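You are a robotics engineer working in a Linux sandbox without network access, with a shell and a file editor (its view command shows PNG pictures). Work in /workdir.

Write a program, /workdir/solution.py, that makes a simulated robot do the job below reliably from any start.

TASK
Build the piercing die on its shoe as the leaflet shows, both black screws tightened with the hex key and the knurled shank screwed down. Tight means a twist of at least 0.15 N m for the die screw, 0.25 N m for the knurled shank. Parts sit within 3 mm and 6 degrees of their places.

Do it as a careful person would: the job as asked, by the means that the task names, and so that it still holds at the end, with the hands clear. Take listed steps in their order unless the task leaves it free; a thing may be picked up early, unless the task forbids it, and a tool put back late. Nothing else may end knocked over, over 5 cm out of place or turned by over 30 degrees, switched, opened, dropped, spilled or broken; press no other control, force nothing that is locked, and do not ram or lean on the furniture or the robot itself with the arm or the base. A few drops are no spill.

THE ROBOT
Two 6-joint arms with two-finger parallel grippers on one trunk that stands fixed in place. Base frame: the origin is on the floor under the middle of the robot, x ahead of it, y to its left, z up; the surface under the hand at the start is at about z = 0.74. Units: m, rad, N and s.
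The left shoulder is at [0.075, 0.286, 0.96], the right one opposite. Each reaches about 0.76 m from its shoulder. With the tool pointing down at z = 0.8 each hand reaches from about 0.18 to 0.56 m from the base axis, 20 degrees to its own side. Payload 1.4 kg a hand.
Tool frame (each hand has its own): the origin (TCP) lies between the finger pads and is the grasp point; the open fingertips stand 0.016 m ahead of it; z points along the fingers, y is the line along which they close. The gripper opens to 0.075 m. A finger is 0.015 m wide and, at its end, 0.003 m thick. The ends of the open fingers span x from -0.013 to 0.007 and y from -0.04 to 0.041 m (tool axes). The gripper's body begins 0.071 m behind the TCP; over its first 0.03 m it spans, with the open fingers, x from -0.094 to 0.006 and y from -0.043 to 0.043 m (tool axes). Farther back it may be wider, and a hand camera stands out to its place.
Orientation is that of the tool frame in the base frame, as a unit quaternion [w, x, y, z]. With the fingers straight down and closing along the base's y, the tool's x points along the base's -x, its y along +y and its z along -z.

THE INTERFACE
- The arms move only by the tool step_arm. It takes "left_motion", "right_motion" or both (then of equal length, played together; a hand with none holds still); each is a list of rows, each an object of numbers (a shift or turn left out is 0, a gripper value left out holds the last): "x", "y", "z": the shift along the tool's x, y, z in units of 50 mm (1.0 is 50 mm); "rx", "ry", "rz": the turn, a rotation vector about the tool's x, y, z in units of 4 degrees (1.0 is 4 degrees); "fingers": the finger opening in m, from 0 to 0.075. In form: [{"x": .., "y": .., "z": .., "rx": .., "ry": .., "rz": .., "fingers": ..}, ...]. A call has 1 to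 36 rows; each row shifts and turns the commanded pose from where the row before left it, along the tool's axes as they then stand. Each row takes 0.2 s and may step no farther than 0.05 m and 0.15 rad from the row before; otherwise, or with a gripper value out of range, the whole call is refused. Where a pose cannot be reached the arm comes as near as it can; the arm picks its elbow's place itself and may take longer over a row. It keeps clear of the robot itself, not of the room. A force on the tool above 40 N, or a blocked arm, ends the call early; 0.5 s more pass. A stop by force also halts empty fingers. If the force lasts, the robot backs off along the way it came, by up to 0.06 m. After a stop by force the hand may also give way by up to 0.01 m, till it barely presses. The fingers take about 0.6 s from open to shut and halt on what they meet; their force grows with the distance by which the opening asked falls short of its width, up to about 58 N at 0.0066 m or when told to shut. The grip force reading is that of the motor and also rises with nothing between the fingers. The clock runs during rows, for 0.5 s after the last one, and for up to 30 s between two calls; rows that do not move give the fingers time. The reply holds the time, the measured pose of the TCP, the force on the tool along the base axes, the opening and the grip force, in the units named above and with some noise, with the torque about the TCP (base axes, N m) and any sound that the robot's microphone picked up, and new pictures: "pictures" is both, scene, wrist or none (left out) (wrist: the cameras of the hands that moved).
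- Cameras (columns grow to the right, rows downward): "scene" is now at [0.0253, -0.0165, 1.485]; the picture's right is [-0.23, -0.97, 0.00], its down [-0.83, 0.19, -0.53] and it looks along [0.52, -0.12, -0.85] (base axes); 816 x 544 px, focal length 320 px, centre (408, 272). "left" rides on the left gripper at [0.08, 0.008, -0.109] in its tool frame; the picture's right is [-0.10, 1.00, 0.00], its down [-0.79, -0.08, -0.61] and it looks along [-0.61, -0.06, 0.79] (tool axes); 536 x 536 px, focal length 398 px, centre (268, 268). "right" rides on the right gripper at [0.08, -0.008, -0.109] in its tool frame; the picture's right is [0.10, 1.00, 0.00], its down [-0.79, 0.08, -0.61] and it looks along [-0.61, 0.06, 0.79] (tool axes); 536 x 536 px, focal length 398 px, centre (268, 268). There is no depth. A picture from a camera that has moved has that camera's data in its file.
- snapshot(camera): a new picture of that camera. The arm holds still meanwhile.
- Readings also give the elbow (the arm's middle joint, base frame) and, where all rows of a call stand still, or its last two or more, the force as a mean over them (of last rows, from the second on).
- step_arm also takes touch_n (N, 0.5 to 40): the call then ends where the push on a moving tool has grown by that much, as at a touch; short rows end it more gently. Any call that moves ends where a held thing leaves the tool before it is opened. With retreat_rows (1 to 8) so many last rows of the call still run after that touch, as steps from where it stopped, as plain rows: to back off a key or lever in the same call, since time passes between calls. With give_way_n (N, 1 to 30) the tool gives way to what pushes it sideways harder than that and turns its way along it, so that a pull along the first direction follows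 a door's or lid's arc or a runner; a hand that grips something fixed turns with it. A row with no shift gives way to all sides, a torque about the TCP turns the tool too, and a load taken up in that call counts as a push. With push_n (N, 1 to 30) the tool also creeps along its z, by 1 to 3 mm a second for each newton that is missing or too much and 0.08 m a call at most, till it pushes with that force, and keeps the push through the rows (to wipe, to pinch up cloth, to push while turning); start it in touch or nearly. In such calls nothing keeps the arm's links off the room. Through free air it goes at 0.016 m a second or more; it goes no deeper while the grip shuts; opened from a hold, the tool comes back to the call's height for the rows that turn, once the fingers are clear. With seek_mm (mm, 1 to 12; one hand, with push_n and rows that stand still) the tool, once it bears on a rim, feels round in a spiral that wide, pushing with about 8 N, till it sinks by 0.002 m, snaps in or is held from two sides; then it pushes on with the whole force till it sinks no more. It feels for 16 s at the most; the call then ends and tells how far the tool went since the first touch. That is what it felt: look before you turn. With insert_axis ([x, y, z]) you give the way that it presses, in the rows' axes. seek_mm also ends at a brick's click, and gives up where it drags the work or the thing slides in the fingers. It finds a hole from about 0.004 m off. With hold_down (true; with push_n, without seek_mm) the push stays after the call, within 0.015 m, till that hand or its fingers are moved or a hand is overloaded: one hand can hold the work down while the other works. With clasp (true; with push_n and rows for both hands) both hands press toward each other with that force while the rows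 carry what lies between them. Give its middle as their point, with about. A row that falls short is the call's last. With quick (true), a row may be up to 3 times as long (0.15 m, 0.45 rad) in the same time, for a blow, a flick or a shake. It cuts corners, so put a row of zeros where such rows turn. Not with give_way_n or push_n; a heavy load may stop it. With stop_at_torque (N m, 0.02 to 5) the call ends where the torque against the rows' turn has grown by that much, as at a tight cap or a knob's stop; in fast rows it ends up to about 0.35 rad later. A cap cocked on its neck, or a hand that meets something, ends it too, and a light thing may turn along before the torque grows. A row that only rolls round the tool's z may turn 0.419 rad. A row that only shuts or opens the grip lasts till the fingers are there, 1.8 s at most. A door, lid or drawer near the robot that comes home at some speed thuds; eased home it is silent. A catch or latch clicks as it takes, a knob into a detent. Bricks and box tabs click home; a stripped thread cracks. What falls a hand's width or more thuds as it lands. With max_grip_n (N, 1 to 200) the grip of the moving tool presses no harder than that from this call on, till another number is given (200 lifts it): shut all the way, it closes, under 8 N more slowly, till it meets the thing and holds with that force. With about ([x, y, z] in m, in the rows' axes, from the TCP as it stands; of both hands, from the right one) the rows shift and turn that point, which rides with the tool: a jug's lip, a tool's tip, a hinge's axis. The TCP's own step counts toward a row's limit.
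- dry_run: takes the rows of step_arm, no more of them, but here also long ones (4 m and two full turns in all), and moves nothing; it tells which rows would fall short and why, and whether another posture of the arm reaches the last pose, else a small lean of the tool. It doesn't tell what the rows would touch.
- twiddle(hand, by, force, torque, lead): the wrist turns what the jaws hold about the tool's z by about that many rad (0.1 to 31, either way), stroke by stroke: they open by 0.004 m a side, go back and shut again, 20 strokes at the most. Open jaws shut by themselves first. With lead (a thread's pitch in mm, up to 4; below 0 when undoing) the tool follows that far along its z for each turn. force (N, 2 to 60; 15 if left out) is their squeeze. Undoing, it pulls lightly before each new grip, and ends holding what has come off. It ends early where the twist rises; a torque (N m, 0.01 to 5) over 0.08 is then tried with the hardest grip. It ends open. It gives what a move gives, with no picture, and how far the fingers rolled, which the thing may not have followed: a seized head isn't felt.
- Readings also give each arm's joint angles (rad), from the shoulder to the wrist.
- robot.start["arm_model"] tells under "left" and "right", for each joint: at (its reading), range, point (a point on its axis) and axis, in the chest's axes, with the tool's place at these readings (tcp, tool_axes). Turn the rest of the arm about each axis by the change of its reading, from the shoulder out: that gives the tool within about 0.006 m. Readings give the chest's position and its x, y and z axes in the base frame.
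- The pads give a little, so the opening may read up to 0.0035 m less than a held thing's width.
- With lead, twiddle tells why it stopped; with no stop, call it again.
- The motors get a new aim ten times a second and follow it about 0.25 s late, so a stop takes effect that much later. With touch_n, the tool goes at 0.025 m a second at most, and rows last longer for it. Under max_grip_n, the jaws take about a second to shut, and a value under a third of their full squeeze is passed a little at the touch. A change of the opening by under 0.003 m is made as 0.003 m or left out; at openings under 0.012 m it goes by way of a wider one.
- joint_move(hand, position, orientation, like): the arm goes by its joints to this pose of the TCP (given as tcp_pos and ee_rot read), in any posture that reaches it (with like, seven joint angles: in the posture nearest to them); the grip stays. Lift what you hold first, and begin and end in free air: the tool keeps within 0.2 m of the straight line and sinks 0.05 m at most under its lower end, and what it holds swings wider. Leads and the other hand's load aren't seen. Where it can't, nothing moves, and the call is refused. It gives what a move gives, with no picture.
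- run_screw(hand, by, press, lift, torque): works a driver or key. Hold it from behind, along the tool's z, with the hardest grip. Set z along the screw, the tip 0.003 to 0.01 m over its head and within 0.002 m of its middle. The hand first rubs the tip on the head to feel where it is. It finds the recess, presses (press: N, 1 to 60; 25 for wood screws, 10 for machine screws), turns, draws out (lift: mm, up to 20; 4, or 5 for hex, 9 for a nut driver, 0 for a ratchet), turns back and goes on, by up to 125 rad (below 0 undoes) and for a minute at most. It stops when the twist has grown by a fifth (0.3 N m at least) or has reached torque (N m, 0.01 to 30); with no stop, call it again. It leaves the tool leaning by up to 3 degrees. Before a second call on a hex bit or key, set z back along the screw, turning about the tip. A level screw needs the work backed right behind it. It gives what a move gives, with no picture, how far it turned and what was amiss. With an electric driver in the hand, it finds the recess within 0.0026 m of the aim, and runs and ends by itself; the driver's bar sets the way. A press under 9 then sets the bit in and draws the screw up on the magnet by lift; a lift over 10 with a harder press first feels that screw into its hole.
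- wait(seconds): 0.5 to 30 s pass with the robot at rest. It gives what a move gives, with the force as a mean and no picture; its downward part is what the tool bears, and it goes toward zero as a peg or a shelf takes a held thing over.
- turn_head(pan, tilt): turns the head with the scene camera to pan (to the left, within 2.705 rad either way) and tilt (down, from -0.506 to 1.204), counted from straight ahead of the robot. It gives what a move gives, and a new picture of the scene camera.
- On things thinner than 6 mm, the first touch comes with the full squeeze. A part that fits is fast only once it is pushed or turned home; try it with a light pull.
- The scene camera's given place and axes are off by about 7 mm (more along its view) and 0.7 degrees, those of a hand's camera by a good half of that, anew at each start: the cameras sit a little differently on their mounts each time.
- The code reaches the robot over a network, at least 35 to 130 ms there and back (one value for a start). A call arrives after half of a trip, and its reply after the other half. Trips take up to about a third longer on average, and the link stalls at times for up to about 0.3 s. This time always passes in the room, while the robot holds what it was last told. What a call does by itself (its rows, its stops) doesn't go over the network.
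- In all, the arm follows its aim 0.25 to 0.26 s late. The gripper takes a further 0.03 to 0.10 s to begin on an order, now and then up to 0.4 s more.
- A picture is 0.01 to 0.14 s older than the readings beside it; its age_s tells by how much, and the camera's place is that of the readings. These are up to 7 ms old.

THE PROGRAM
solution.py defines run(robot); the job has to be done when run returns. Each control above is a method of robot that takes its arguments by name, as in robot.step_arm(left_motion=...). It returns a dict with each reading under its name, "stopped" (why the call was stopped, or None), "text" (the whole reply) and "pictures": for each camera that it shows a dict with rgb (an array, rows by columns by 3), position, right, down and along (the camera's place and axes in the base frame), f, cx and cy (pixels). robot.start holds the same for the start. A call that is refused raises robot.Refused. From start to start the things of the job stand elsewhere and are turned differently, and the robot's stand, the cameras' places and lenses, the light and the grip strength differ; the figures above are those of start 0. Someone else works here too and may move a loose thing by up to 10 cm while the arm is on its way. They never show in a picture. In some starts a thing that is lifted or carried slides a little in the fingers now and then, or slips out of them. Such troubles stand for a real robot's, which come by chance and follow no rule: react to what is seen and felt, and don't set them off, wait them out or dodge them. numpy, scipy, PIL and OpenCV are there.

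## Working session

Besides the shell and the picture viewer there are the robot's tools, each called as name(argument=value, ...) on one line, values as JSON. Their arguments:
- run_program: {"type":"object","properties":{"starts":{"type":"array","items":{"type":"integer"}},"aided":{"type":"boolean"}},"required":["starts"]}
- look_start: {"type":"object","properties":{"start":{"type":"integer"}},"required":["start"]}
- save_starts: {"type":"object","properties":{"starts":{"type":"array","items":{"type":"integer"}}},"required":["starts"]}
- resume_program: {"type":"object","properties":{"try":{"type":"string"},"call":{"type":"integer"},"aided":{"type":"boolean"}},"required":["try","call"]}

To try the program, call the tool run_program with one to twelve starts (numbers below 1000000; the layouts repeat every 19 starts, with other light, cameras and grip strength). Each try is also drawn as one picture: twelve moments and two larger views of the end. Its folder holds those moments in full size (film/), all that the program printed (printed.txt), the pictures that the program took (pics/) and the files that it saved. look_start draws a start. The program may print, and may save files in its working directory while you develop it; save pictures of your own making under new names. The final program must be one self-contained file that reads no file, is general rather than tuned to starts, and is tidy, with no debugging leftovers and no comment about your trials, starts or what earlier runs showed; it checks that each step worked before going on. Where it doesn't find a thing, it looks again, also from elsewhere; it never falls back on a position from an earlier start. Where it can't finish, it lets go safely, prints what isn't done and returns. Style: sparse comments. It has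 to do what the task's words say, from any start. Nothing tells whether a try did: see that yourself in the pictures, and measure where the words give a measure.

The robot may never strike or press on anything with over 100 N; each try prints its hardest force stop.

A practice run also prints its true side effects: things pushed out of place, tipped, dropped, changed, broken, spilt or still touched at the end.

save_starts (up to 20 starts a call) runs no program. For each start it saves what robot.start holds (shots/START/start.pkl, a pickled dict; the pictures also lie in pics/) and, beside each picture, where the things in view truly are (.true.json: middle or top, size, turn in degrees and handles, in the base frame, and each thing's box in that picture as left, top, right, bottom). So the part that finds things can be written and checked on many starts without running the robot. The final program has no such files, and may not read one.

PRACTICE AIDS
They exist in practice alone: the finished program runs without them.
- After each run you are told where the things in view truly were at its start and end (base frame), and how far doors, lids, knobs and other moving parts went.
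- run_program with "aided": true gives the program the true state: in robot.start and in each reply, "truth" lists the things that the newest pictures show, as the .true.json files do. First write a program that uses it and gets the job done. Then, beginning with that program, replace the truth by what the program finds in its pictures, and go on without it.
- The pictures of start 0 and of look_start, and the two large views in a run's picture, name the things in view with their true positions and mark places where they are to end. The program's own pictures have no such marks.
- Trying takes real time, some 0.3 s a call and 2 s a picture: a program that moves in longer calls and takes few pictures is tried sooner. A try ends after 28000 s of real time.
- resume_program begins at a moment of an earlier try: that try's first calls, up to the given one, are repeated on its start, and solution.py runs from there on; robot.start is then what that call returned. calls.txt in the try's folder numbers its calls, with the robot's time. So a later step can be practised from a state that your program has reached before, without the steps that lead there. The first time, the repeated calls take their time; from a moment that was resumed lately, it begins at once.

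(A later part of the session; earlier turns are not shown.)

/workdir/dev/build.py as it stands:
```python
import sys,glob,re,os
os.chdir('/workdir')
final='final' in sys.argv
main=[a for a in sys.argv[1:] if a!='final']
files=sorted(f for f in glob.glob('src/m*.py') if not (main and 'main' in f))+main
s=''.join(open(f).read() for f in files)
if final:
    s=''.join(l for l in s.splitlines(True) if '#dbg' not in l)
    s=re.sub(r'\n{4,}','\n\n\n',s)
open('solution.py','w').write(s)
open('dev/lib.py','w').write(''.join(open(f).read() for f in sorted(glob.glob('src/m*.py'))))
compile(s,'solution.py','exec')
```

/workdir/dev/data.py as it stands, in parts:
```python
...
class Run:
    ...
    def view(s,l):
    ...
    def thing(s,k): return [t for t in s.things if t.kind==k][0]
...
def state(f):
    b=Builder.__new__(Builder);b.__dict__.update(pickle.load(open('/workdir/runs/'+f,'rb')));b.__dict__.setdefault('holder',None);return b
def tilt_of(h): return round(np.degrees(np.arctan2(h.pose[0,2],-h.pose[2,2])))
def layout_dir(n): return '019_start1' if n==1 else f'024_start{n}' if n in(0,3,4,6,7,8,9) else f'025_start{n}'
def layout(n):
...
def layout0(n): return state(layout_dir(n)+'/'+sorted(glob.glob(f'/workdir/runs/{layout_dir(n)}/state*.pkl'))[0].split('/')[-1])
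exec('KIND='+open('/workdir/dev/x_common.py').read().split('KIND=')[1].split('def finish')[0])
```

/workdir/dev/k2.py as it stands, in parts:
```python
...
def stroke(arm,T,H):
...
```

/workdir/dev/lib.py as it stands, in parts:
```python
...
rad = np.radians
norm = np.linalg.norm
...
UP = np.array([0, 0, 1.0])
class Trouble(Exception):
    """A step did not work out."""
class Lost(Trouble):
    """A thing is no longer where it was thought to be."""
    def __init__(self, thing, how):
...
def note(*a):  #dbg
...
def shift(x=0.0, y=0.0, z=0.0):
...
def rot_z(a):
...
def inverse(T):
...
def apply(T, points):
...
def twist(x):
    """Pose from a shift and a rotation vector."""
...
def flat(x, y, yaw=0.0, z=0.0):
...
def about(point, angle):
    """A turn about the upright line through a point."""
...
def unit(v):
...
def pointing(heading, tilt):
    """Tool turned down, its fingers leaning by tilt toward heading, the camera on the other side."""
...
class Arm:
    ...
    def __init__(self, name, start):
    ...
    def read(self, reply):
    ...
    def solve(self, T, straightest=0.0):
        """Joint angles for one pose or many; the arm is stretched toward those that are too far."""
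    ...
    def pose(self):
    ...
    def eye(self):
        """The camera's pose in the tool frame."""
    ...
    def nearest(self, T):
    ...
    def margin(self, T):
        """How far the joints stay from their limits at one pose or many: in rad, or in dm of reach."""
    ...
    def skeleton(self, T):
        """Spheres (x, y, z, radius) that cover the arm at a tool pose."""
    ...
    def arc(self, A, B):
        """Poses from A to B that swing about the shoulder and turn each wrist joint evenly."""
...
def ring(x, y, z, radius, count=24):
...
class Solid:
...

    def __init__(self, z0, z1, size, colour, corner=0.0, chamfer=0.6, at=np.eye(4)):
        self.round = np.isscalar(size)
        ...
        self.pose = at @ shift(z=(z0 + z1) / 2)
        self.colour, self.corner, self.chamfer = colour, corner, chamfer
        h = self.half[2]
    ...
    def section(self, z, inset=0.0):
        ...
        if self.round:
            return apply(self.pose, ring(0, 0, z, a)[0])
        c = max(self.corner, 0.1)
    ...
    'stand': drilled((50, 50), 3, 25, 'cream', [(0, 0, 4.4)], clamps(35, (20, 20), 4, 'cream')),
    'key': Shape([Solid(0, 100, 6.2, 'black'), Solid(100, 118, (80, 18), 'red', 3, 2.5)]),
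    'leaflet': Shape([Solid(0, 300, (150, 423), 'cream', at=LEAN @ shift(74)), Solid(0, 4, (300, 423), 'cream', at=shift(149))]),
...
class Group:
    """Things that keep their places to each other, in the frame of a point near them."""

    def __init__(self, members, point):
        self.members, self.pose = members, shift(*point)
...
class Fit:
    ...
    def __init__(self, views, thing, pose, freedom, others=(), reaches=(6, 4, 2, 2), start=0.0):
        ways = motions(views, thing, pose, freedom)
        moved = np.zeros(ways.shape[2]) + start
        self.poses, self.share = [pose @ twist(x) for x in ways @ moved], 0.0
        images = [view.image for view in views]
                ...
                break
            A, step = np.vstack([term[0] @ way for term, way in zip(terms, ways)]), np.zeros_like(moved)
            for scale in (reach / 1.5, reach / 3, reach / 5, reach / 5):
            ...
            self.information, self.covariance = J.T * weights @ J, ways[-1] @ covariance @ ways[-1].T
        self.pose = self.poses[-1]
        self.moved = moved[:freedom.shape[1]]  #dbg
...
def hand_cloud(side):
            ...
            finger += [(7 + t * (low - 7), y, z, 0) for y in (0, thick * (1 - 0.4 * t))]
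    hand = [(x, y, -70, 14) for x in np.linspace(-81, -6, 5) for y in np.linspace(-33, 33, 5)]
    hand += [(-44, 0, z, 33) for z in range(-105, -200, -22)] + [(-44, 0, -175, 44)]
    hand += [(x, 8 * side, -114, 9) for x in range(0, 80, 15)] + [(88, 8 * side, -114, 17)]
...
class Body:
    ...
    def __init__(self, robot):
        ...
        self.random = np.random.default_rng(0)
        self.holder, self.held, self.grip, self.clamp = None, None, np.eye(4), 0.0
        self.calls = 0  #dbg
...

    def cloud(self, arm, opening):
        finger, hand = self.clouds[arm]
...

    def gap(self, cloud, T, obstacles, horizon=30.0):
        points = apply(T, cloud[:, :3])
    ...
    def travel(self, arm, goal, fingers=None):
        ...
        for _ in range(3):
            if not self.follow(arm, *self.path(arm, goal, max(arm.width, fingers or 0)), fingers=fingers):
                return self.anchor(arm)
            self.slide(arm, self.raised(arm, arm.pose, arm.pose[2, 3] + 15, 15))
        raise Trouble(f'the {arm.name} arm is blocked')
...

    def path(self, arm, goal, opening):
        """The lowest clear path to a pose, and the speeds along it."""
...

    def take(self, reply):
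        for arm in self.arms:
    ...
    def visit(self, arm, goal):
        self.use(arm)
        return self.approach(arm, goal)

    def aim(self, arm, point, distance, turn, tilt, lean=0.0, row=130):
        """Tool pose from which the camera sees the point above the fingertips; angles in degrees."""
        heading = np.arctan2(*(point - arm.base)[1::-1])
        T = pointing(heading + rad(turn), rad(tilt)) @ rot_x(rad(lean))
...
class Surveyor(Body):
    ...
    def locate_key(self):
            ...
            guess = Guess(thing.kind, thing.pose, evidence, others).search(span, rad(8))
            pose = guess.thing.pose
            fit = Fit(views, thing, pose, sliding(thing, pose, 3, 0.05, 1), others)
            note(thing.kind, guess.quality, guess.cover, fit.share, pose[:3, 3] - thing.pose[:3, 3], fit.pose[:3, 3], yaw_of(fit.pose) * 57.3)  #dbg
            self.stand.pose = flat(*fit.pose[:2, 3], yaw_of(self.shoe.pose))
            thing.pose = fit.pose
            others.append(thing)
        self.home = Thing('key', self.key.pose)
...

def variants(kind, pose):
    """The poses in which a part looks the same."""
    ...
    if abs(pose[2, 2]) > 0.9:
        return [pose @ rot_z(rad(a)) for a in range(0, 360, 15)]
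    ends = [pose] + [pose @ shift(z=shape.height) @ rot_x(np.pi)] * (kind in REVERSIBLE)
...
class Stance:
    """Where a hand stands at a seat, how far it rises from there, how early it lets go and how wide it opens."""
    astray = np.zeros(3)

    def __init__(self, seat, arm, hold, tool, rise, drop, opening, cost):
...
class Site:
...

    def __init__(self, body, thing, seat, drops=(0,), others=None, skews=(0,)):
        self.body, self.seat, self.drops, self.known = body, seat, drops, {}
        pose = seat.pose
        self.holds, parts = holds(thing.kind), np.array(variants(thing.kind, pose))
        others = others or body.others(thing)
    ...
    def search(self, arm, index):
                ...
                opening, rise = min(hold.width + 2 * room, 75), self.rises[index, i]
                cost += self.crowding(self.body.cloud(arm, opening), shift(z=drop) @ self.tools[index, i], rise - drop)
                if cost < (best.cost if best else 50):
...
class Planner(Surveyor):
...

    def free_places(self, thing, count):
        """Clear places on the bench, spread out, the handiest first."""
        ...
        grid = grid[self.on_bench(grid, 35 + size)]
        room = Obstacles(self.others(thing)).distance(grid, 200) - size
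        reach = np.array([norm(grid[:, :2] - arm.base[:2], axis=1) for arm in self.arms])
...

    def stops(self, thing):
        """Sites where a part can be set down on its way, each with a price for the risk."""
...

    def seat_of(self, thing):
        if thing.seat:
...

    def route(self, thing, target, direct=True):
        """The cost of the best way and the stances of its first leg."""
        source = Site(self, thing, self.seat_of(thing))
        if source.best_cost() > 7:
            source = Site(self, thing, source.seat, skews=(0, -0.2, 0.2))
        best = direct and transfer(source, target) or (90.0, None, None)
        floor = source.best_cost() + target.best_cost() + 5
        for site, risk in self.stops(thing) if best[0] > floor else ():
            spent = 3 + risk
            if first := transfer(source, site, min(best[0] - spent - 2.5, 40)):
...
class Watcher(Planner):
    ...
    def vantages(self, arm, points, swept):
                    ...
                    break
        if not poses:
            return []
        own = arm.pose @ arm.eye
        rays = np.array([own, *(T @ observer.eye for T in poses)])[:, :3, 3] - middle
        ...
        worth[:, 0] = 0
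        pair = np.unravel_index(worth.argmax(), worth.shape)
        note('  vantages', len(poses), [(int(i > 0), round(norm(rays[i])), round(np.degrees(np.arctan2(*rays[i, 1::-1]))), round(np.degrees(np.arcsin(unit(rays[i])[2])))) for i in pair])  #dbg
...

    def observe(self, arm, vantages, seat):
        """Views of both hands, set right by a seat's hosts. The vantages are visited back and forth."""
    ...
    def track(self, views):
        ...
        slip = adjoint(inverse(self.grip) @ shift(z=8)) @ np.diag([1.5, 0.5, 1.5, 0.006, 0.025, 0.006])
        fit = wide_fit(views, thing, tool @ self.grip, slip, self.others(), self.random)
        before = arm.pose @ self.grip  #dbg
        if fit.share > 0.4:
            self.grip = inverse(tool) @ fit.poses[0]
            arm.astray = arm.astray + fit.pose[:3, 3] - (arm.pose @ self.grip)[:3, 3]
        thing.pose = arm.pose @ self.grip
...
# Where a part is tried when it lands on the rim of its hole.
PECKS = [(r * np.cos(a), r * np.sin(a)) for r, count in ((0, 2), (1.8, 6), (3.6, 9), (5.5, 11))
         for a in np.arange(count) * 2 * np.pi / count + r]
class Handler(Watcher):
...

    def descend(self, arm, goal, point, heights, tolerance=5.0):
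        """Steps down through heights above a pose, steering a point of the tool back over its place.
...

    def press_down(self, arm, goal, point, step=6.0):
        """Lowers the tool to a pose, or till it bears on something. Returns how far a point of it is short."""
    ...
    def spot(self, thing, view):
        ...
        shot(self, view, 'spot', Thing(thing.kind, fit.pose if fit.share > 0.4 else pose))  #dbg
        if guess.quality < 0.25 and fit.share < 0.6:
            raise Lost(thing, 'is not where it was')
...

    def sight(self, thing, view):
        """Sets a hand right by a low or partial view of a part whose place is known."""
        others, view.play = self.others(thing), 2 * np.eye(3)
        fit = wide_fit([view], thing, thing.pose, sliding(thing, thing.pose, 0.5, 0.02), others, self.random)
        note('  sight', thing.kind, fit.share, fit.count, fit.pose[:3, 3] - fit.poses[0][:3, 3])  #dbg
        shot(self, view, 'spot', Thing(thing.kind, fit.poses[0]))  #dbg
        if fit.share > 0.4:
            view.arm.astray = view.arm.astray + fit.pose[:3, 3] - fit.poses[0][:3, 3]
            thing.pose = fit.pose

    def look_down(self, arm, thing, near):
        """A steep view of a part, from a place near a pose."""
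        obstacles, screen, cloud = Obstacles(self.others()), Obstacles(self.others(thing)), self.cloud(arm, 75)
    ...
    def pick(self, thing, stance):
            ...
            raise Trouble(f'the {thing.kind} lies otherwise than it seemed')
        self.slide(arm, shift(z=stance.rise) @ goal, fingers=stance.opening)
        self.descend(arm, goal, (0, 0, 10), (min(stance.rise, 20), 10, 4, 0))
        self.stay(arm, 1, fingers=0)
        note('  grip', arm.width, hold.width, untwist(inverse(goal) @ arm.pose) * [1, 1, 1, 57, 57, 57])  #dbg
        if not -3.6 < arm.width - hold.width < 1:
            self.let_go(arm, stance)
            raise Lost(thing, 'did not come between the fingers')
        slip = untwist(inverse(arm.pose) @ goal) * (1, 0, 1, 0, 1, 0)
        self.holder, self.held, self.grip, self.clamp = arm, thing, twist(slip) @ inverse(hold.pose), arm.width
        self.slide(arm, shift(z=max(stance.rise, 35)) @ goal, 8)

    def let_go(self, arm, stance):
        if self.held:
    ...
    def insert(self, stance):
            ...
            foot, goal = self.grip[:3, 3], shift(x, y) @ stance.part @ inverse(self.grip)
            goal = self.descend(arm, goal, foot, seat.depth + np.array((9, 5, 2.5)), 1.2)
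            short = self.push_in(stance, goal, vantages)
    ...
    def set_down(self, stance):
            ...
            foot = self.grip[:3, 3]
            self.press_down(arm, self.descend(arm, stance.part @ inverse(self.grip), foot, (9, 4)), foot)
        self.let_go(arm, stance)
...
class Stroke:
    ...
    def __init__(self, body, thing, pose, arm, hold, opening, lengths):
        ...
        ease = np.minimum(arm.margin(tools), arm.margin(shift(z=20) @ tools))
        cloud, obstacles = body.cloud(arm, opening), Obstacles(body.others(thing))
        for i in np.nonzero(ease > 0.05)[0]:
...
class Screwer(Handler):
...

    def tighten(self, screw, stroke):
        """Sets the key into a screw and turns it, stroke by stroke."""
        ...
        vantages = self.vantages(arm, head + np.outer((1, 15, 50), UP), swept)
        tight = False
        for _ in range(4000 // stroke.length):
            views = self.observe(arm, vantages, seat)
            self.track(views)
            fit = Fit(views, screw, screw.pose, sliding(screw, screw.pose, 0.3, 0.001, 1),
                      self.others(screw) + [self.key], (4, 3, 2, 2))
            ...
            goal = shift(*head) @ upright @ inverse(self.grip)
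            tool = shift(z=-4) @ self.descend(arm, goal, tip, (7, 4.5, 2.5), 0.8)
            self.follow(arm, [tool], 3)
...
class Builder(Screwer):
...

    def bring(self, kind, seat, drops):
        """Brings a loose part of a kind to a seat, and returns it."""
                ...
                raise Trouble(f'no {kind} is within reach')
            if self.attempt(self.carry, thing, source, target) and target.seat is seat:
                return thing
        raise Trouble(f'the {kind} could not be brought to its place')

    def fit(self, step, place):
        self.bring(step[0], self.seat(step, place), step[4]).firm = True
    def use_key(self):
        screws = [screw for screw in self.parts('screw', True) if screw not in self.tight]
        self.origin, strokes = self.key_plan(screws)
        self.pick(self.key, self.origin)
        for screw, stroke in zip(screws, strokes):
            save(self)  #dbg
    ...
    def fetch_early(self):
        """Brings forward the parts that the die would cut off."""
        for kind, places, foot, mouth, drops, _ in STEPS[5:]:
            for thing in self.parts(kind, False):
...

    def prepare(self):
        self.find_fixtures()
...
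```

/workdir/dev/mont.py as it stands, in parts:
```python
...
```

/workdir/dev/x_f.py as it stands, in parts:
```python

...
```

```bash
cd /workdir/dev && export OMP_NUM_THREADS=1 OPENBLAS_NUM_THREADS=1 && cat k3.py; cat > d8.py <<'E'
from data import *
for n in range(19):
    b=layout0(n)
    for t in b.things: t.shape=SHAPES[t.kind]
    screws=[Thing('screw',b.shoe.pose@shift(*p,24)) for p in SCREWS];out=[]
    b.headroom=0
    for arm in b.arms:
        row=[]
        for tilt in range(-8,65,8):
            hold = Hold(shift(z=109) @ pointing(0, rad(tilt)) @ shift(*np.negative(KEY_PINCH)), KEY_PINCH, 18, 0)
            tools=np.array([turned_by(b.key.pose,a)@hold.pose for a in range(0,360,6)])
            m=np.minimum(arm.margin(tools),arm.margin(shift(z=35)@tools)).max()
            st=[Stroke(b,b.key,shift(*s.pose[:2,3],48),arm,hold,18,(126,66)) for s in screws]
            if m>0.02 and all(s.length for s in st): row.append(f'{tilt}:{m:.2f}/{sum(s.cost for s in st):.1f}')
        if row: out.append(arm.name[0]+' '+' '.join(row[:5]))
    print(n,' | '.join(out))
E
python d8.py
```

```text
from data import *
import lib,sys
from multiprocessing import Pool
def job(n):
    b=layout(n);b.jobs=[]
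    if not hasattr(b,'home'): b.home=Thing('key',[t for t in b.things if t.kind=='key'][0].pose)
    b.things=[t for t in b.things if t.kind not in('block','pin','button','screw')]
    b.things.append(Thing('block',b.shoe.pose@shift(z=25)))
    S=[Thing('screw',b.shoe.pose@shift(*p,24.5)) for p in SCREWS]
    try:
        o,st=b.key_plan(S);a=o.arm
        print(n,a.name,'tilt',tilt_of(o.hold),'skew',o.opening-40,'margin %.2f %.2f'%(a.margin(o.tool),a.margin(shift(z=35)@o.tool)),'gap %.0f'%b.gap(b.cloud(a,75),o.tool,Obstacles(b.others(b.key))),[(s.length,round(s.cost-600/s.length,1)) for s in st],flush=True)
    except Trouble as e: print(n,e)
if __name__=='__main__':
    with Pool(2) as p: p.map(job,range(19),1)
0 r 40:0.36/9.9 48:0.68/9.9 56:0.99/10.0 64:1.15/10.1
1 r 16:0.03/10.1 24:0.36/10.0 32:0.71/9.9 40:1.07/9.9 48:1.21/10.0
2 r -8:0.51/16.8 0:0.49/10.4 8:0.62/10.1 16:0.83/10.0 24:0.98/9.9
3 r -8:0.25/20.1 0:0.16/10.6 8:0.07/10.2 16:0.38/10.1 24:0.72/10.0
4 r 24:0.21/10.1 32:0.56/10.0 40:0.91/9.9 48:1.21/9.9 56:1.15/10.1
5 r -8:0.26/19.8 0:0.16/10.5 8:0.09/10.1 16:0.39/10.0 24:0.74/10.0
6 r 24:0.03/11.1 32:0.38/10.4 40:0.73/10.1 48:1.07/10.0 56:1.22/9.9
7 r -8:0.04/21.7 24:0.36/10.0 32:0.70/9.9 40:1.06/9.9 48:1.21/10.0
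8 r 24:0.36/11.0 32:0.71/10.3 40:1.07/10.1 48:1.22/10.0 56:1.07/9.9
9 r 32:0.32/10.4 40:0.66/10.1 48:1.00/10.0 56:1.23/9.9 64:1.09/10.1
10 r 32:0.17/10.1 40:0.52/10.0 48:0.85/9.9 56:1.16/9.9 64:1.12/10.0
11 r 40:0.08/10.0 48:0.41/10.2 56:0.72/10.6 64:0.99/11.4
12 r 24:0.13/10.5 32:0.49/10.2 40:0.84/10.0 48:1.17/9.9 56:1.17/9.9
13 r 32:0.38/20.9 40:0.73/18.8 48:1.07/18.6 56:1.22/12.0 64:1.10/10.5
14 r -8:0.05/20.7 16:0.03/10.1 24:0.38/10.0 32:0.73/9.9 40:1.09/10.0
15 r 32:0.34/10.3 40:0.68/10.1 48:1.02/10.0 56:1.22/9.9 64:1.08/10.0
16 l 40:0.09/10.6 48:0.41/11.6 | r 40:0.96/19.2 48:0.84/18.6 56:0.71/15.3 64:0.58/14.5
17 r 8:0.20/11.3 16:0.52/10.5 24:0.79/10.2 32:1.03/10.1 40:1.14/10.0
18 r 24:0.26/10.1 32:0.60/10.0 40:0.96/9.9 48:1.22/9.9 56:1.12/10.1
```

```bash
cd /workdir && cat dev/sub.py && PYTHONPATH=dev python - <<'E'
from sub import *
# hex shaft
sub('m3_',"def __init__(self, z0, z1, size, colour, corner=0.0, chamfer=0.6, at=np.eye(4)):","def __init__(self, z0, z1, size, colour, corner=0.0, chamfer=0.6, at=np.eye(4), sides=24):")
sub('m3_',"self.colour, self.corner, self.chamfer = colour, corner, chamfer","self.colour, self.corner, self.chamfer, self.sides = colour, corner, chamfer, sides")
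sub('m3_',"ring(0, 0, z, a)[0])","ring(0, 0, z, a, self.sides)[0])")
sub('m3_',"Solid(0, 100, 6.2, 'black')","Solid(0, 100, 6.75, 'black', sides=6)")
# swell
sub('m4_',"""    \"\"\"Things that keep their places to each other, in the frame of a point near them.\"\"\"
""","""    \"\"\"Things that keep their places to each other, in the frame of a point near them.\"\"\"
    kind = None
""")
between('m4_',"            A, step = np.vstack([term[0] @ way","        self.pose = self.poses[-1]","""            # Blur makes a part look a little thicker or thinner, in each view by its own amount.
            swell = np.repeat(0.4 * (thing.kind in PARTS) * np.eye(len(views)), [len(term[1]) for term in terms], 0)
            A = np.c_[np.vstack([term[0] @ way for term, way in zip(terms, ways)]), swell]
            step = np.zeros(A.shape[1])
            for scale in (reach / 1.5, reach / 3, reach / 5, reach / 5):
                weights = np.clip(strength / 6 - 0.4, 0, 1) / (scale ** 2 + (offsets - A @ step) ** 2) / 4
                covariance = np.linalg.inv(A.T * weights @ A + np.eye(len(step)))
                step = covariance @ (A.T * weights @ offsets - np.pad(moved, (0, len(views))))
            moved += step[:size]
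            self.poses = [T @ twist(x) for T, x in zip(self.poses, ways @ step[:size])]
            self.share = np.mean((abs(offsets - A @ step) < 0.8) & (strength > 4))
            self.information, self.covariance = J.T * weights @ J, ways[-1] @ covariance[:size, :size] @ ways[-1].T
""")
sub('m4_',"        moved = np.zeros(ways.shape[2]) + start\n","        size = ways.shape[2]\n        moved = np.zeros(size) + start\n")
# clouds and paths
between('m5_',"    def cloud(self, arm, opening):","    def gap(","""    def cloud(self, arm, *openings):
        finger, hand = self.clouds[arm]
        fingers = np.vstack([finger + (0, opening / 2, 0, 0) for opening in openings])
        return np.vstack([fingers, fingers * (1, -1, 1, 1), hand])

""")
sub('m5_',"""            if not self.follow(arm, *self.path(arm, goal, max(arm.width, fingers or 0)), fingers=fingers):
                return self.anchor(arm)
""","""            path = self.path(arm, arm.pose, goal, max(arm.width, fingers or 0))
            if not path:
                raise Trouble(f'the {arm.name} hand has no clear path')
            if not self.follow(arm, *path, fingers=fingers):
                return self.anchor(arm)
""")
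between('m5_',"    def path(self, arm, goal, opening):","    def take(",'''    def path(self, arm, start, goal, opening, detours=200):
        """The lowest clear path between two poses and the speeds along it, or None."""
        cloud, other = self.cloud(arm, opening), self.partner(arm)
        if arm is self.holder:
            cloud = np.vstack([cloud, np.insert(apply(self.grip, self.held.shape.skin), 3, 0, 1)])
        load = [Thing(self.held.kind, other.pose @ self.grip)] if self.holder is other else []
        obstacles, neighbour = Obstacles(self.others() + load), other.skeleton(other.pose)

        def room(T):
            return min(self.gap(cloud, T, obstacles, 45), apart(arm.skeleton(T), neighbour) / 2)

        def better(best, a, b):
            score, path, gaps = 0, [], []
            for T in map(arm.nearest, line(start, a) + arm.arc(a, b) + line(b, goal)):
                path.append(T)
                gaps.append(room(T))
                score = min(score, gaps[-1] - min(18, *(gap - 1 + 0.2 * norm(T[:2, 3] - p[:2]) for p, gap in ends)))
                if score < best[0]:
                    return best
            return score, path, gaps, [a, b]

        ends, best = [(T[:3, 3], room(T)) for T in (start, goal)], (-np.inf,)
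        for inward, z in product((0, 80, 160), (0, 60, 90, 120, 150, 180, 220, 260, 310)):
            if best[0] < 0 and not 0 < z < min(start[2, 3], goal[2, 3]):
                best = better(best, *(self.raised(arm, T, z, inward) for T in (start, goal)))
        for i in range(detours):
            if best[0] < -3:
                vias, step = best[3][:], self.random.normal(0, (50, 50, 50, 0.15, 0.15, 0.15)) * self.random.uniform(0.3, 2)
                vias[i % 2] = arm.nearest(shift(*step[:3]) @ vias[i % 2] @ twist(step * (0, 0, 0, 1, 1, 1)))
                best = better(best, *vias)
        score, path, gaps, _ = best
        if score < -3 and detours: note('  tight path', score, arm.name, start[:3, 3], goal[:3, 3], min(gaps))  #dbg
        if min(gaps) > min(0, ends[0][1], max(ends[1][1], -3)) - 3:
            return path, np.clip(np.array(gaps) * 1.1, 12, 45)

''')
sub('m5_',"self.holder, self.held, self.grip, self.clamp = None, None, np.eye(4), 0.0","self.holder, self.held, self.grip, self.clamp, self.doubt = None, None, np.eye(4), 0.0, 1.0")
sub('m5_',"hand = [(x, y, -70, 14)","hand = [(x, y, -70, 14)")
sub('m5_',"+ [(-44, 0, -175, 44)]","+ [(-44, 0, z, 44) for z in (-175, -225)]")
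# planner
sub('m7_',"self.body.cloud(arm, opening), shift(z=drop)","self.body.cloud(arm, opening, hold.width), shift(z=drop)")
sub('m8b_',"cloud, obstacles = body.cloud(arm, opening), Obstacles(body.others(thing))","cloud, obstacles = body.cloud(arm, opening, hold.width), Obstacles(body.others(thing))")
sub('m7_',"def variants(kind, pose):","def variants(kind, pose, step):")
sub('m7_',"return [pose @ rot_z(rad(a)) for a in range(0, 360, 15)]","return [pose @ rot_z(rad(a)) for a in range(0, 360, step)]")
sub('m7_',"others=None, skews=(0,)):","others=None, skews=(0,), step=15):")
sub('m7_',"variants(thing.kind, pose))","variants(thing.kind, pose, step))")
sub('m7_',"""        if source.best_cost() > 7:
            source = Site(self, thing, source.seat, skews=(0, -0.2, 0.2))
""","""        for limit, skews in ((7, (0, -0.2, 0.2)), (12, (0, -0.2, 0.2, -0.4, 0.4, -0.6, 0.6))):
            if source.best_cost() > limit:
                source = Site(self, thing, source.seat, skews=skews, step=6)
""")
E
sed -n 1,60p dev/p3.py
```

```text
import os
os.chdir('/workdir')
def sub(f,a,b):
    import glob
    f=glob.glob(f'src/{f}*.py')[0] if '/' not in f else f
    s=open(f).read();assert a in s,(f,a);open(f,'w').write(s.replace(a,b))
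def between(f,a,b,new):
    import glob
    f=glob.glob(f'src/{f}*.py')[0] if '/' not in f else f
    s=open(f).read();i=s.index(a);j=s.index(b,i) if b else len(s);open(f,'w').write(s[:i]+new+s[j:])
from data import *
import lib,sys
from multiprocessing import Pool
def job(n):
    b=layout(n);out=[];t0=time.time();b.origin=None
    def carry(t,s,d):
        a=s.arm;c=s.hold.cost+s.cost+d.cost
        ms=[min(a.margin(x.tool),a.margin(shift(z=x.rise)@x.tool)) for x in(s,d)]
        if c>8 or min(ms)<.1 or not d.seat.hosts or b.rack in d.seat.hosts: out.append(f'{t.kind} {a.name[0]} c{c:.1f} a{tilt_of(s.hold)} m{ms[0]:.2f},{ms[1]:.2f}'+(f' VIA {d.seat.pose[2,2]:.1f}' if not d.seat.hosts else ' RACK' if b.rack in d.seat.hosts else ''))
        t.pose,t.seat=d.seat.pose,d.seat
    b.carry=carry;b.search=lambda *a:0
    b.fetch_early()
    for step in STEPS:
        for p in step[1]:
            try: b.fit(step,p)
            except Trouble as e:
                out.append('!!'+str(e));t=Thing(step[0],b.seat(step,p).pose);t.firm=True;b.things.append(t)
    print(n,f'{time.time()-t0:.0f}s','; '.join(out),flush=True)
if __name__=='__main__':
    with Pool(2) as p: p.map(job,[int(a) for a in sys.argv[1:]] or range(19),1)
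```

```bash
cd /workdir && PYTHONPATH=dev python - <<'E'
from sub import *
sub('m5_',"""                score = min(score, gaps[-1] - min(18, *(gap - 1 + 0.2 * norm(T[:2, 3] - p[:2]) for p, gap in ends)))
""","""                wanted = min(18, *(gap - 1 + 0.3 * norm(T[:2, 3] - p[:2]) for p, gap in ends))
                score = min(score, (gaps[-1] - wanted) / 4 + min(gaps[-1], 3) - min(wanted, 3))
""")
sub('m5_',"if best[0] < -3:","if best[0] < -1.5:")
sub('m5_',"if score < -3 and detours:","if score < -1.5 and detours:")
between('m8_',"        pair = np.unravel_index(worth.argmax(), worth.shape)","    def observe(",'''        while worth.max() > 0:
            pair = [i for i in np.unravel_index(worth.argmax(), worth.shape) if i]
            route = [observer.pose] + [poses[i - 1] for i in pair]
            barred = [i for i, A, B in zip(pair, route, route[1:]) if not self.path(observer, A, B, 75, 0)]
            if not barred:
                note('  vantages', len(poses), [(round(norm(rays[i])), round(np.degrees(np.arctan2(*rays[i, 1::-1]))), round(np.degrees(np.arcsin(unit(rays[i])[2])))) for i in pair], 'barred', (worth.sum(1) + worth.sum(0) == 0).sum())  #dbg
                return route[1:]
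            worth[barred[0]] = worth[:, barred[0]] = 0
        note('  NO vantages')  #dbg
        return []

''')
sub('m8_',"""        if not poses:
            return []
""","")
sub('m8_',"fit = wide_fit(views, thing, tool @ self.grip, slip, self.others(), self.random)","fit = wide_fit(views, thing, tool @ self.grip, self.doubt * slip, self.others(), self.random)")
sub('m8_',"""            self.grip = inverse(tool) @ fit.poses[0]
""","""            self.grip, self.doubt = inverse(tool) @ fit.poses[0], 0.6
""")
sub('m8_',"((0, 2), (1.8, 6), (3.6, 9), (5.5, 11))","((0, 2), (1.8, 6), (3.6, 10))")
between('m8_',"    def descend(","    def press_down(",'''    def descend(self, arm, goal, point, offsets, tolerance=5.0):
        """Steps down through offsets from a pose, steering a point of the tool back over its place.

        Returns the pose that has to be asked for to get there.
        """
        trim = np.zeros(3)
        for _ in range(3):
            for offset in offsets:
                self.slide(arm, shift(*trim + offset) @ goal, 10)
                miss = apply(goal, point) + offset - apply(arm.pose, point)
                if miss[2] < -5.5 and arm.force[2] > 6:
                    note('   blocked', miss, offset, arm.force)  #dbg
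                    raise Trouble(f'the {arm.name} hand lands on something')
                trim += 0.7 * np.clip(miss, -4, 4)
            note('   miss', miss)  #dbg
            if norm(miss[:2]) < tolerance:
                break
        if norm(miss) > 10:
            raise Trouble(f'the {arm.name} hand does not get to its place')
        return shift(*trim) @ goal

    def way_down(self, thing, stance, goal):
        """Offsets for the way down to a grip; they give way to what leaves a finger little room."""
        cloud, across = self.cloud(stance.arm, stance.opening), unit(goal[:3, 1] * (1, 1, 0))
        points, walls, part = apply(goal, cloud[:, :3]), Obstacles(self.others(thing)), Obstacles([thing])

        def room(offset):
            return min(4.5, (walls.distance(points + offset, 60) - cloud[:, 3]).min(), part.distance(points + offset).min() + 1.5)

        return [max((y * across + z * UP for y in (0, -1, 1, -2, 2, -3, 3, -4, 4)), key=room)
                for z in (min(stance.rise, 20), 10, 4, 0)]

''')
sub('m8_',"""        pose = guess.thing.pose
        fit = Fit([view], thing, pose, sliding(thing, pose, 1.5, 0.05, 0.5), others, (4, 3, 2, 2))
""","""        pose = guess.thing.pose
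        fit = Fit([view], thing, pose, sliding(thing, pose, 1.5, 0.05, 0.5), others, (4, 3, 2, 2))
        if guess.quality < 0.5:
            rival = wide_fit([view], thing, thing.pose, sliding(thing, thing.pose, 2, 0.05, 0.5), others, self.random)
            fit = max(fit, rival, key=lambda fit: fit.share)
""")
sub('m8_',"if guess.quality < 0.25 and fit.share < 0.6:","if guess.quality < 0.25 and fit.share <= 0.4:")
between('m8_',"    def sight(","    def look_down(",'''    def sight(self, thing, view):
        """Sets a hand right by its view of a part whose place is known. Returns whether that was seen."""
        others, view.play = self.others(thing), 2 * np.eye(3)
        lean = 0.02 * (thing.kind == 'key') * np.eye(6)[:, 3:5]
        fit = wide_fit([view], thing, thing.pose, np.c_[sliding(thing, thing.pose, 0.5, 0.03), lean], others, self.random)
        note('  sight', thing.kind, fit.share, fit.count, fit.pose[:3, 3] - fit.poses[0][:3, 3])  #dbg
        shot(self, view, 'spot', Thing(thing.kind, fit.poses[0]))  #dbg
        if fit.share > 0.4:
            view.arm.astray = view.arm.astray + thing.pose[:3, 3] - fit.poses[0][:3, 3]
        return fit.share > 0.3

''')
sub('m8_',"""        self.use(arm)
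        if poor:
            self.spot(thing, self.look_down(arm, thing, hover))
        self.travel(arm, hover, min(stance.opening + 20, 75))
        (self.sight if poor else self.spot)(thing, self.look(arm))
""","""        stowed = self.stand in stance.seat.hosts
        self.use(arm)
        if poor and not stowed:
            self.spot(thing, self.look_down(arm, thing, hover))
        self.travel(arm, hover, min(stance.opening + 20, 75))
        (self.sight if poor or stowed else self.spot)(thing, self.look(arm))
""")
sub('m8_',"""        self.slide(arm, shift(z=stance.rise) @ goal, fingers=stance.opening)
        self.descend(arm, goal, (0, 0, 10), (min(stance.rise, 20), 10, 4, 0))
""","""        offsets = self.way_down(thing, stance, goal)
        if np.any(np.array(offsets)[:, :2]): note('  aside', norm(np.array(offsets)[:, :2], axis=1))  #dbg
        self.slide(arm, shift(*offsets[0][:2], stance.rise) @ goal, fingers=stance.opening)
        self.descend(arm, goal, (0, 0, 10), offsets)
""")
sub('m8_',"""        self.holder, self.held, self.grip, self.clamp = arm, thing, twist(slip) @ inverse(hold.pose), arm.width
""","""        self.holder, self.held, self.clamp = arm, thing, arm.width
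        self.grip, self.doubt = twist(slip) @ inverse(hold.pose), 1.0
""")
sub('m8_',"seat.depth + np.array((9, 5, 2.5)), 1.2)","np.outer(seat.depth + np.array((9, 5, 2.5)), UP), 1.2)")
sub('m8_',"foot, (9, 4)), foot)","foot, np.outer((9, 4), UP)), foot)")
sub('m8b_',"tip, (7, 4.5, 2.5), 0.8)","tip, np.outer((7, 4.5, 2.5), UP), 0.8)")
sub('m8_',"""        self.let_go(arm, stance)
        thing.pose, thing.seat = seat.pose, seat
        if thing.kind == 'key':  # it may lean in its stand
            thing.pose = stance.part
            self.spot(thing, self.look_down(arm, thing, arm.pose))
        elif seat.hosts:
""","""        if stance.turn:
            self.follow(arm, [about(seat.entry, a) @ arm.pose for a in np.linspace(0, stance.turn, 8)], 15)
        self.let_go(arm, stance)
        thing.pose, thing.seat = seat.pose, seat
        if self.stand in seat.hosts:
            thing.pose = about(seat.entry, stance.turn) @ stance.part
            if not self.sight(thing, self.look_down(arm, thing, arm.pose)):
                raise Lost(thing, 'is not in its stand')
        elif seat.hosts:
""")
sub('m7_',"""    \"\"\"Where a hand stands at a seat, how far it rises from there, how early it lets go and how wide it opens.\"\"\"
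    astray = np.zeros(3)
""","""    \"\"\"Where a hand stands at a seat, how far it rises from there, how early it lets go and how wide it opens.\"\"\"
    astray, turn = np.zeros(3), 0.0
""")
sub('m8b_',"    def tighten(self, screw, stroke):",'''    def way_back(self, stance):
        """A stance at the stand with more room for the arm, from which the key is turned to the given one."""
        arm, axis = stance.arm, stance.seat.entry
        cloud, obstacles = self.cloud(arm, 30), Obstacles(self.others(self.key))

        def ease(angle):
            tools = [about(axis, a) @ stance.tool for a in np.linspace(0, angle, 5)]
            return min(0.3, arm.margin(shift(z=35) @ tools[-1]), *(self.gap(cloud, T, obstacles) / 25 for T in tools))

        angle = max(rad([0, -10, 10, -20, 20, -30, 30, -40, 40]), key=ease)
        note('  way back', np.degrees(angle), ease(0), ease(angle))  #dbg
        back = Stance(stance.seat, arm, stance.hold, about(axis, angle) @ stance.tool, 35, 0, stance.opening, 0)
        back.turn = -angle
        return back

    def steady_error(self, arm, head, length, vantages, seat):
        """The share of the hand's error that does not turn with the key, from its tip as seen at both ends of a stroke."""
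        tool, seen = arm.pose, []
        for angle in (0, -rad(length)):
            self.follow(arm, [about(head, a) @ tool for a in np.linspace(0, angle, 16)])
            self.track(self.observe(arm, vantages, seat))
            seen.append((arm.pose[:3, :3], (self.key.pose - arm.pose)[:3, 3] + arm.astray))
        self.swing_back(arm, tool, head)
        (A, a), (B, b) = seen
        turn = B @ A.T
        return np.r_[np.linalg.solve((np.eye(3) - turn)[:2, :2], (b - turn @ a)[:2]), arm.astray[2]].clip(-4, 4)

    def tighten(self, screw, stroke):''')
sub('m8b_',"""        tight = False
        for _ in range(4000 // stroke.length):
            views = self.observe(arm, vantages, seat)
            self.track(views)
""","""        steady, tight = self.steady_error(arm, head, stroke.length, vantages, seat), False
        note('  steady', steady)  #dbg
        for _ in range(4000 // stroke.length):
            views = self.observe(arm, vantages, seat)
            self.track(views)
            arm.astray = steady
            self.grip = inverse(arm.pose) @ self.key.pose
""")
sub('m9_build',"""        self.origin, strokes = self.key_plan(screws)
        self.pick(self.key, self.origin)
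""","""        stance, strokes = self.key_plan(screws)
        self.pick(self.key, stance)
        self.origin = self.way_back(stance)
""")
sub('m9_build',"""            if self.attempt(self.carry, thing, source, target) and target.seat is seat:
                return thing
""","""            if not self.attempt(self.carry, thing, source, target):
                for hold in holds(kind):
                    hold.cost += 1.5 * (hold.width == source.hold.width and norm((hold.pose - source.hold.pose)[:3, :3]) < 0.3)
            elif target.seat is seat:
                return thing
""")
E
grep -n "doubt" dev/x_common.py; python - <<'E'
s=open('/workdir/dev/x_common.py').read()
s=s.replace("b.__dict__.setdefault('holder',None)\n","b.__dict__.setdefault('holder',None);b.__dict__.setdefault('doubt',1.0);b.clouds={a:hand_cloud(a.side) for a in b.arms}\n")
open('/workdir/dev/x_common.py','w').write(s)
s=open('/workdir/dev/data.py').read()
s=s.replace("b.__dict__.setdefault('holder',None);return b","b.__dict__.setdefault('holder',None);b.__dict__.setdefault('doubt',1.0);b.clouds={a:hand_cloud(a.side) for a in b.arms}\n    for t in b.things: t.shape=SHAPES[t.kind]\n    return b")
open('/workdir/dev/data.py','w').write(s)
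E
python dev/build.py dev/x_common.py dev/x_f.py
```

```text
(no output)
```

```bash
cd /workdir && PYTHONPATH=dev python - <<'E'
from sub import *
sub('m8b_',"        back.turn = -angle\n","        back.turn, back.astray = -angle, stance.astray\n")
s=open('dev/data.py').read()
s+='''
def fresh(n):
    import re
    for d in sorted(glob.glob('/workdir/runs/0[4-9]*_start*')+glob.glob('/workdir/runs/1*_start*'),reverse=True):
        if int(d.split('start')[1])%19==n and int(d.split('/')[-1][:3])>=47 and os.path.exists(d+'/log.pkl') and (S:=glob.glob(d+'/state*.pkl')):
            return state(min(S,key=lambda f:int(re.findall(r'state(\\d+)',f)[0]))[len('/workdir/runs/'):])
    return layout(n)
'''
open('dev/data.py','w').write(s)
s=open('dev/p3.py').read().replace('b=layout(n)','b=fresh(n)')
open('dev/p3.py','w').write(s)
E
python dev/build.py dev/x_common.py dev/x_f.py; cd dev; export OMP_NUM_THREADS=1 OPENBLAS_NUM_THREADS=1; timeout 570 python p3.py
```

```text
0 59s screw l c2.9 a-80 m0.77,0.68 VIA 0.2
1 64s 
3 73s screw r c3.3 a104 m0.60,0.35 VIA 0.2; bush r c8.2 a52 m0.12,0.74
2 112s screw l c2.6 a-88 m0.59,0.67 VIA 0.2
4 72s screw l c2.6 a88 m0.68,0.79 VIA 0.2; screw l c3.3 a104 m0.27,0.41 VIA 0.2; bush r c8.4 a56 m0.14,0.64
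5 71s screw l c2.6 a88 m0.49,0.62 VIA 0.2; shank l c9.8 a80 m0.23,0.57
6 45s screw r c9.4 a64 m0.16,0.51
7 65s screw l c2.8 a88 m0.40,0.54 VIA 0.2
8 63s shank l c3.4 a144 m0.38,0.75 VIA -0.3
9 55s screw l c8.4 a-40 m0.11,0.30; screw l c3.2 a104 m0.37,0.48 VIA 0.2
10 93s pin l c15.1 a-88 m0.38,0.77 VIA 0.0; pin r c9.6 a-40 m0.79,0.29; screw l c11.6 a-40 m0.14,0.17; !!no screw is within reach; shank l c3.0 a-72 m0.30,0.97 VIA -0.3
11 86s pin r c7.0 a-88 m0.74,0.24 VIA 0.0; pin r c9.1 a-40 m0.58,0.41; screw l c3.4 a-72 m0.26,0.93 VIA 0.2
12 68s screw l c5.6 a-40 m0.36,1.05 VIA 0.2; bush r c16.5 a40 m0.10,1.11; shank r c3.8 a-136 m0.11,0.60 VIA -0.3
13 46s screw l c3.7 a-96 m0.13,0.76 VIA 0.2
15 54s shank r c7.3 a152 m0.79,0.82 VIA -0.3; screw l c2.7 a88 m0.61,0.42 VIA 0.2
14 69s screw l c8.6 a-48 m0.11,0.04; screw l c4.6 a120 m0.34,0.35 VIA 0.2
```

```bash
cd /workdir/dev; export OMP_NUM_THREADS=1 OPENBLAS_NUM_THREADS=1; cat > d8.py <<'E'
from data import *
b=state('050_start10/state453.pkl')
for t in b.things:
    if not t.firm or t.kind in('shoe','rack','leaflet','stand'): print(t.kind,t.middle.round(),t.pose[:3,2].round(2),end='; ')
v=b.scene
im=v.rgb[:,:,::-1].copy();im=cv2.resize(im,None,fx=2,fy=2)[300:900,200:1500]
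cv2.imwrite('/workdir/v/a.png',im)
s=[t for t in b.things if t.kind=='screw' and not t.firm][0]
for a in b.arms: print(a.name,norm((s.middle-a.base)[:2]),np.degrees(np.arctan2(*(s.middle-a.base)[1::-1])))
print(np.degrees(np.arctan2(s.pose[1,2],s.pose[0,2])))
S=Site(b,s,b.seat_of(s),skews=(0, -0.2, 0.2, -0.4, 0.4, -0.6, 0.6),step=6)
for a in b.arms: print(a.name,np.isfinite(S.strain[a]).sum(),S.strain[a].min())
print(S.best_cost())
E
python d8.py
```

```text
shoe [ 509. -109.   12.] [0. 0. 1.]; rack [490. 170.  12.] [0. 0. 1.]; key [ 618. -490.   64.] [0. 0. 1.]; leaflet [722. -48. 132.] [-0.  0.  1.]; stand [ 618. -490.   12.] [0. 0. 1.]; plate [ 397. -371.    9.] [0. 0. 1.]; shank [635.  65.  19.] [-0.7   0.64 -0.31]; spring [ 737. -426.   25.] [0. 0. 1.]; bush [ 627. -361.   14.] [0. 0. 1.]; bush [ 376. -193.   14.] [0. 0. 1.]; spring [429. -57.  25.] [0. 0. 1.]; pillar [547. 171.  61.] [0. 0. 1.]; pillar [547. 220.  61.] [0. 0. 1.]; punch [559.  63.  24.] [0. 0. 1.]; punch [371. -15.  24.] [0. 0. 1.]; screw [588. 176.   6.] [-0.42 -0.9   0.16]; left 542.2292148858138 -13.236757090321786
right 710.6503615394839 42.03526262330005
-115.0
left 8190 1.437259251986866
right 1276 2.2073201141357797
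inf
```

View /workdir/v/a.png

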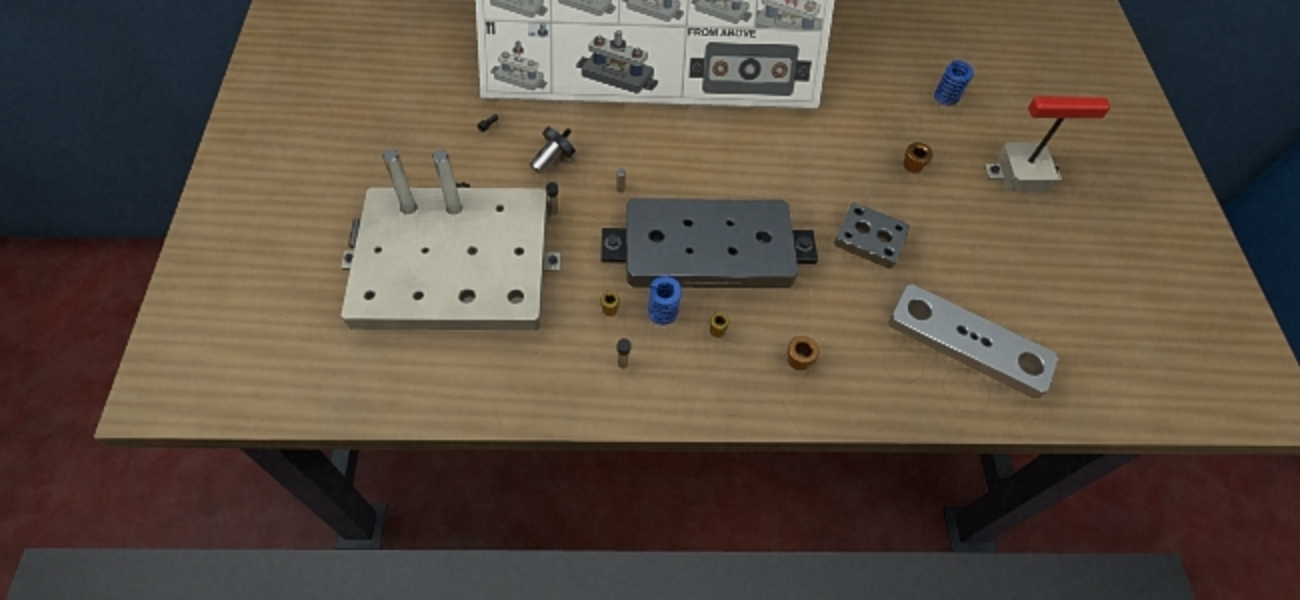

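```bash
cd /workdir && PYTHONPATH=dev python - <<'E'
from sub import *
sub('m7_',"def free_places(self, thing, count):","def free_places(self, thing, count, keep_out=()):")
sub('m7_',"room = Obstacles(self.others(thing)).distance(grid, 200) - size","""obstacles = Obstacles([*self.others(thing), *keep_out])
        room = np.minimum(obstacles.distance(grid, 200), obstacles.distance(grid + 40 * UP, 200)) - size""")
between('m7_',"    def stops(self, thing):","    def seat_of(",'''    def stops(self, thing, keep_out):
        """Sites where a part can be set down on its way, each with a price for the risk."""
        kind, shape = thing.kind, thing.shape
        others = self.others(thing) + [Thing('die', self.shoe.pose)]
        if kind in ('shank', 'pillar', 'screw'):
            taken = Obstacles([t for t in self.things if not t.firm] + list(keep_out))
            foot = shape.solids[0]
            for x, y, z, radius in self.rack.shape.holes:
                pose = self.rack.pose @ shift(x, y, max(6, z - 2 * foot.half[2]))
                if foot.half[0] + 0.2 < radius < foot.half[0] + 2 and taken.distance(apply(pose, shape.skin)).min() > 8:
                    yield Site(self, thing, Seat(pose, [self.rack], z), (0, 4, 8), others), 1
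        stands = thing.pose[2, 2] > 0.9 and 0 in RESTS[kind]
        for x, y in self.free_places(thing, 6, keep_out):
            for tilt in RESTS[kind]:
                if tilt == 0 or not stands and tilt < 180:
                    for yaw in range(0, 360 if tilt else 45 if shape.round else 180, 45):
                        seat = Seat(flat(x, y, rad(yaw)) @ resting(kind, tilt))
                        yield Site(self, thing, seat, others=others), 1.5 * (tilt > 0)

''')
between('m7_',"    def route(self, thing, target, direct=True):","            spent = 3 + risk",'''    def source(self, thing, others=None):
        """The site of a part as it lies. Skewed grips are tried where square ones are awkward."""
        for limit, skew, step in ((7, 0, 15), (12, 1, 10), (0, 3, 6)):
            site = Site(self, thing, self.seat_of(thing), (0,), others, 0.2 * np.arange(-skew, skew + 1), step)
            if site.best_cost() < limit:
                break
        return site

    def in_the_way(self, thing):
        """The loose part that makes a part much harder to take, and the space that the hand needs there."""
        free = self.source(thing, [t for t in self.fixed() if t is not thing])
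        if not free.best_cost() < self.source(thing).best_cost() - 4:
            return None, ()
        stance = transfer(free, free)[1]
        cloud, hand = self.cloud(stance.arm, stance.opening), [shift(z=z) @ stance.tool for z in (0, stance.rise)]
        points, radii = np.vstack([apply(T, cloud[:, :3]) for T in hand]), np.tile(cloud[:, 3], 2)
        loose = [t for t in self.others(thing) if t not in self.fixed()]
        return min(loose, key=lambda t: (Obstacles([t]).distance(points, 99) - radii).min()), [Thing('hand', T) for T in hand]

    def route(self, thing, target, direct=True, keep_out=()):
        """The cost of the best way and the stances of its first leg."""
        source = self.source(thing)
        best = direct and transfer(source, target) or (90.0, None, None)
        floor = source.best_cost() + target.best_cost() + 5
        for site, risk in self.stops(thing, keep_out) if best[0] > floor else ():
''')
between('m9_build',"    def bring(self, kind, seat, drops):","    def fit(self, step, place):",'''    def put_aside(self, thing, keep_out=()):
        """Moves a part to a place from which it is easily fitted. Returns whether there was a way."""
        _, places, foot, mouth, drops, _ = next(step for step in STEPS if step[0] == thing.kind)
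        fixed = [t for t in self.things if t.firm and t.kind != thing.kind]
        site = Site(self, thing, Seat(self.shoe.pose @ shift(*places[0], foot), (), mouth), drops, fixed)
        _, source, target = self.route(thing, site, False, keep_out)
        if source:
            self.attempt(self.carry, thing, source, target)
        return bool(source)

    def make_room(self, thing):
        """Puts aside what keeps the hands from a part. Returns whether there was such a thing to move."""
        blocker, keep_out = self.in_the_way(thing)
        if blocker: note('make room', thing.kind, blocker.kind)  #dbg
        return bool(blocker) and self.put_aside(blocker, keep_out)

    def bring(self, kind, seat, drops):
        """Brings a loose part of a kind to a seat, and returns it."""
        for _ in range(10):
            if not self.parts(kind, False):
                self.search(self.shoe.middle, np.inf, 0)
            others = [t for t in self.things if t.firm or not (t.seat and t.seat.hosts == seat.hosts and t.kind == kind)]
            site = Site(self, Thing(kind, seat.pose), seat, drops, others)
            ways = [(*self.route(thing, site), thing) for thing in self.parts(kind, False)]
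            if not ways:
                raise Trouble(f'no {kind} is to be seen')
            _, source, target, thing = min(ways, key=lambda way: (way[3] in others, way[0]))
            if (not source or source.cost > 6) and self.make_room(thing):
                continue
            if not source:
                raise Trouble(f'no {kind} is within reach')
            if not self.attempt(self.carry, thing, source, target):
                for hold in holds(kind):
                    hold.cost += 1.5 * (hold.width == source.hold.width and norm((hold.pose - source.hold.pose)[:3, :3]) < 0.3)
            elif target.seat is seat:
                return thing
        raise Trouble(f'the {kind} could not be brought to its place')

''')
between('m9_build',"        for kind, places, foot, mouth, drops, _ in STEPS[5:]:","    def prepare(",'''        for step in STEPS[5:]:
            for thing in self.parts(step[0], False):
                if thing in self.things and self.cut_off(thing):
                    self.make_room(thing)
                    if thing in self.things:
                        self.put_aside(thing)

''')
E
python dev/build.py dev/x_common.py dev/x_f.py; cd dev; export OMP_NUM_THREADS=1 OPENBLAS_NUM_THREADS=1; timeout 570 python p3.py 10 12 11 16 17 18
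```

```text
12 77s screw l c5.6 a-40 m0.36,1.05 VIA 0.2; bush r c16.5 a40 m0.10,1.11; shank r c3.8 a-136 m0.11,0.60 VIA -0.3
10 106s pin l c15.1 a-88 m0.38,0.77 VIA 0.0; pin r c9.6 a-40 m0.79,0.29; screw l c11.6 a-40 m0.14,0.17; pillar l c1.8 a16 m0.40,0.71 RACK; screw l c12.5 a-80 m0.06,0.82 VIA 0.2; shank l c3.0 a-72 m0.30,0.97 VIA -0.3
11 68s pin r c7.0 a-88 m0.74,0.24 VIA 0.0; pin r c9.1 a-40 m0.58,0.41; screw l c3.4 a-72 m0.26,0.93 VIA 0.2
16 57s screw l c2.9 a88 m0.37,0.34 VIA 0.2; screw l c3.4 a-80 m0.87,0.64 VIA 0.2
17 52s screw l c8.4 a-32 m0.10,0.21
18 41s screw l c12.7 a180 m0.53,0.61 VIA 0.2
```

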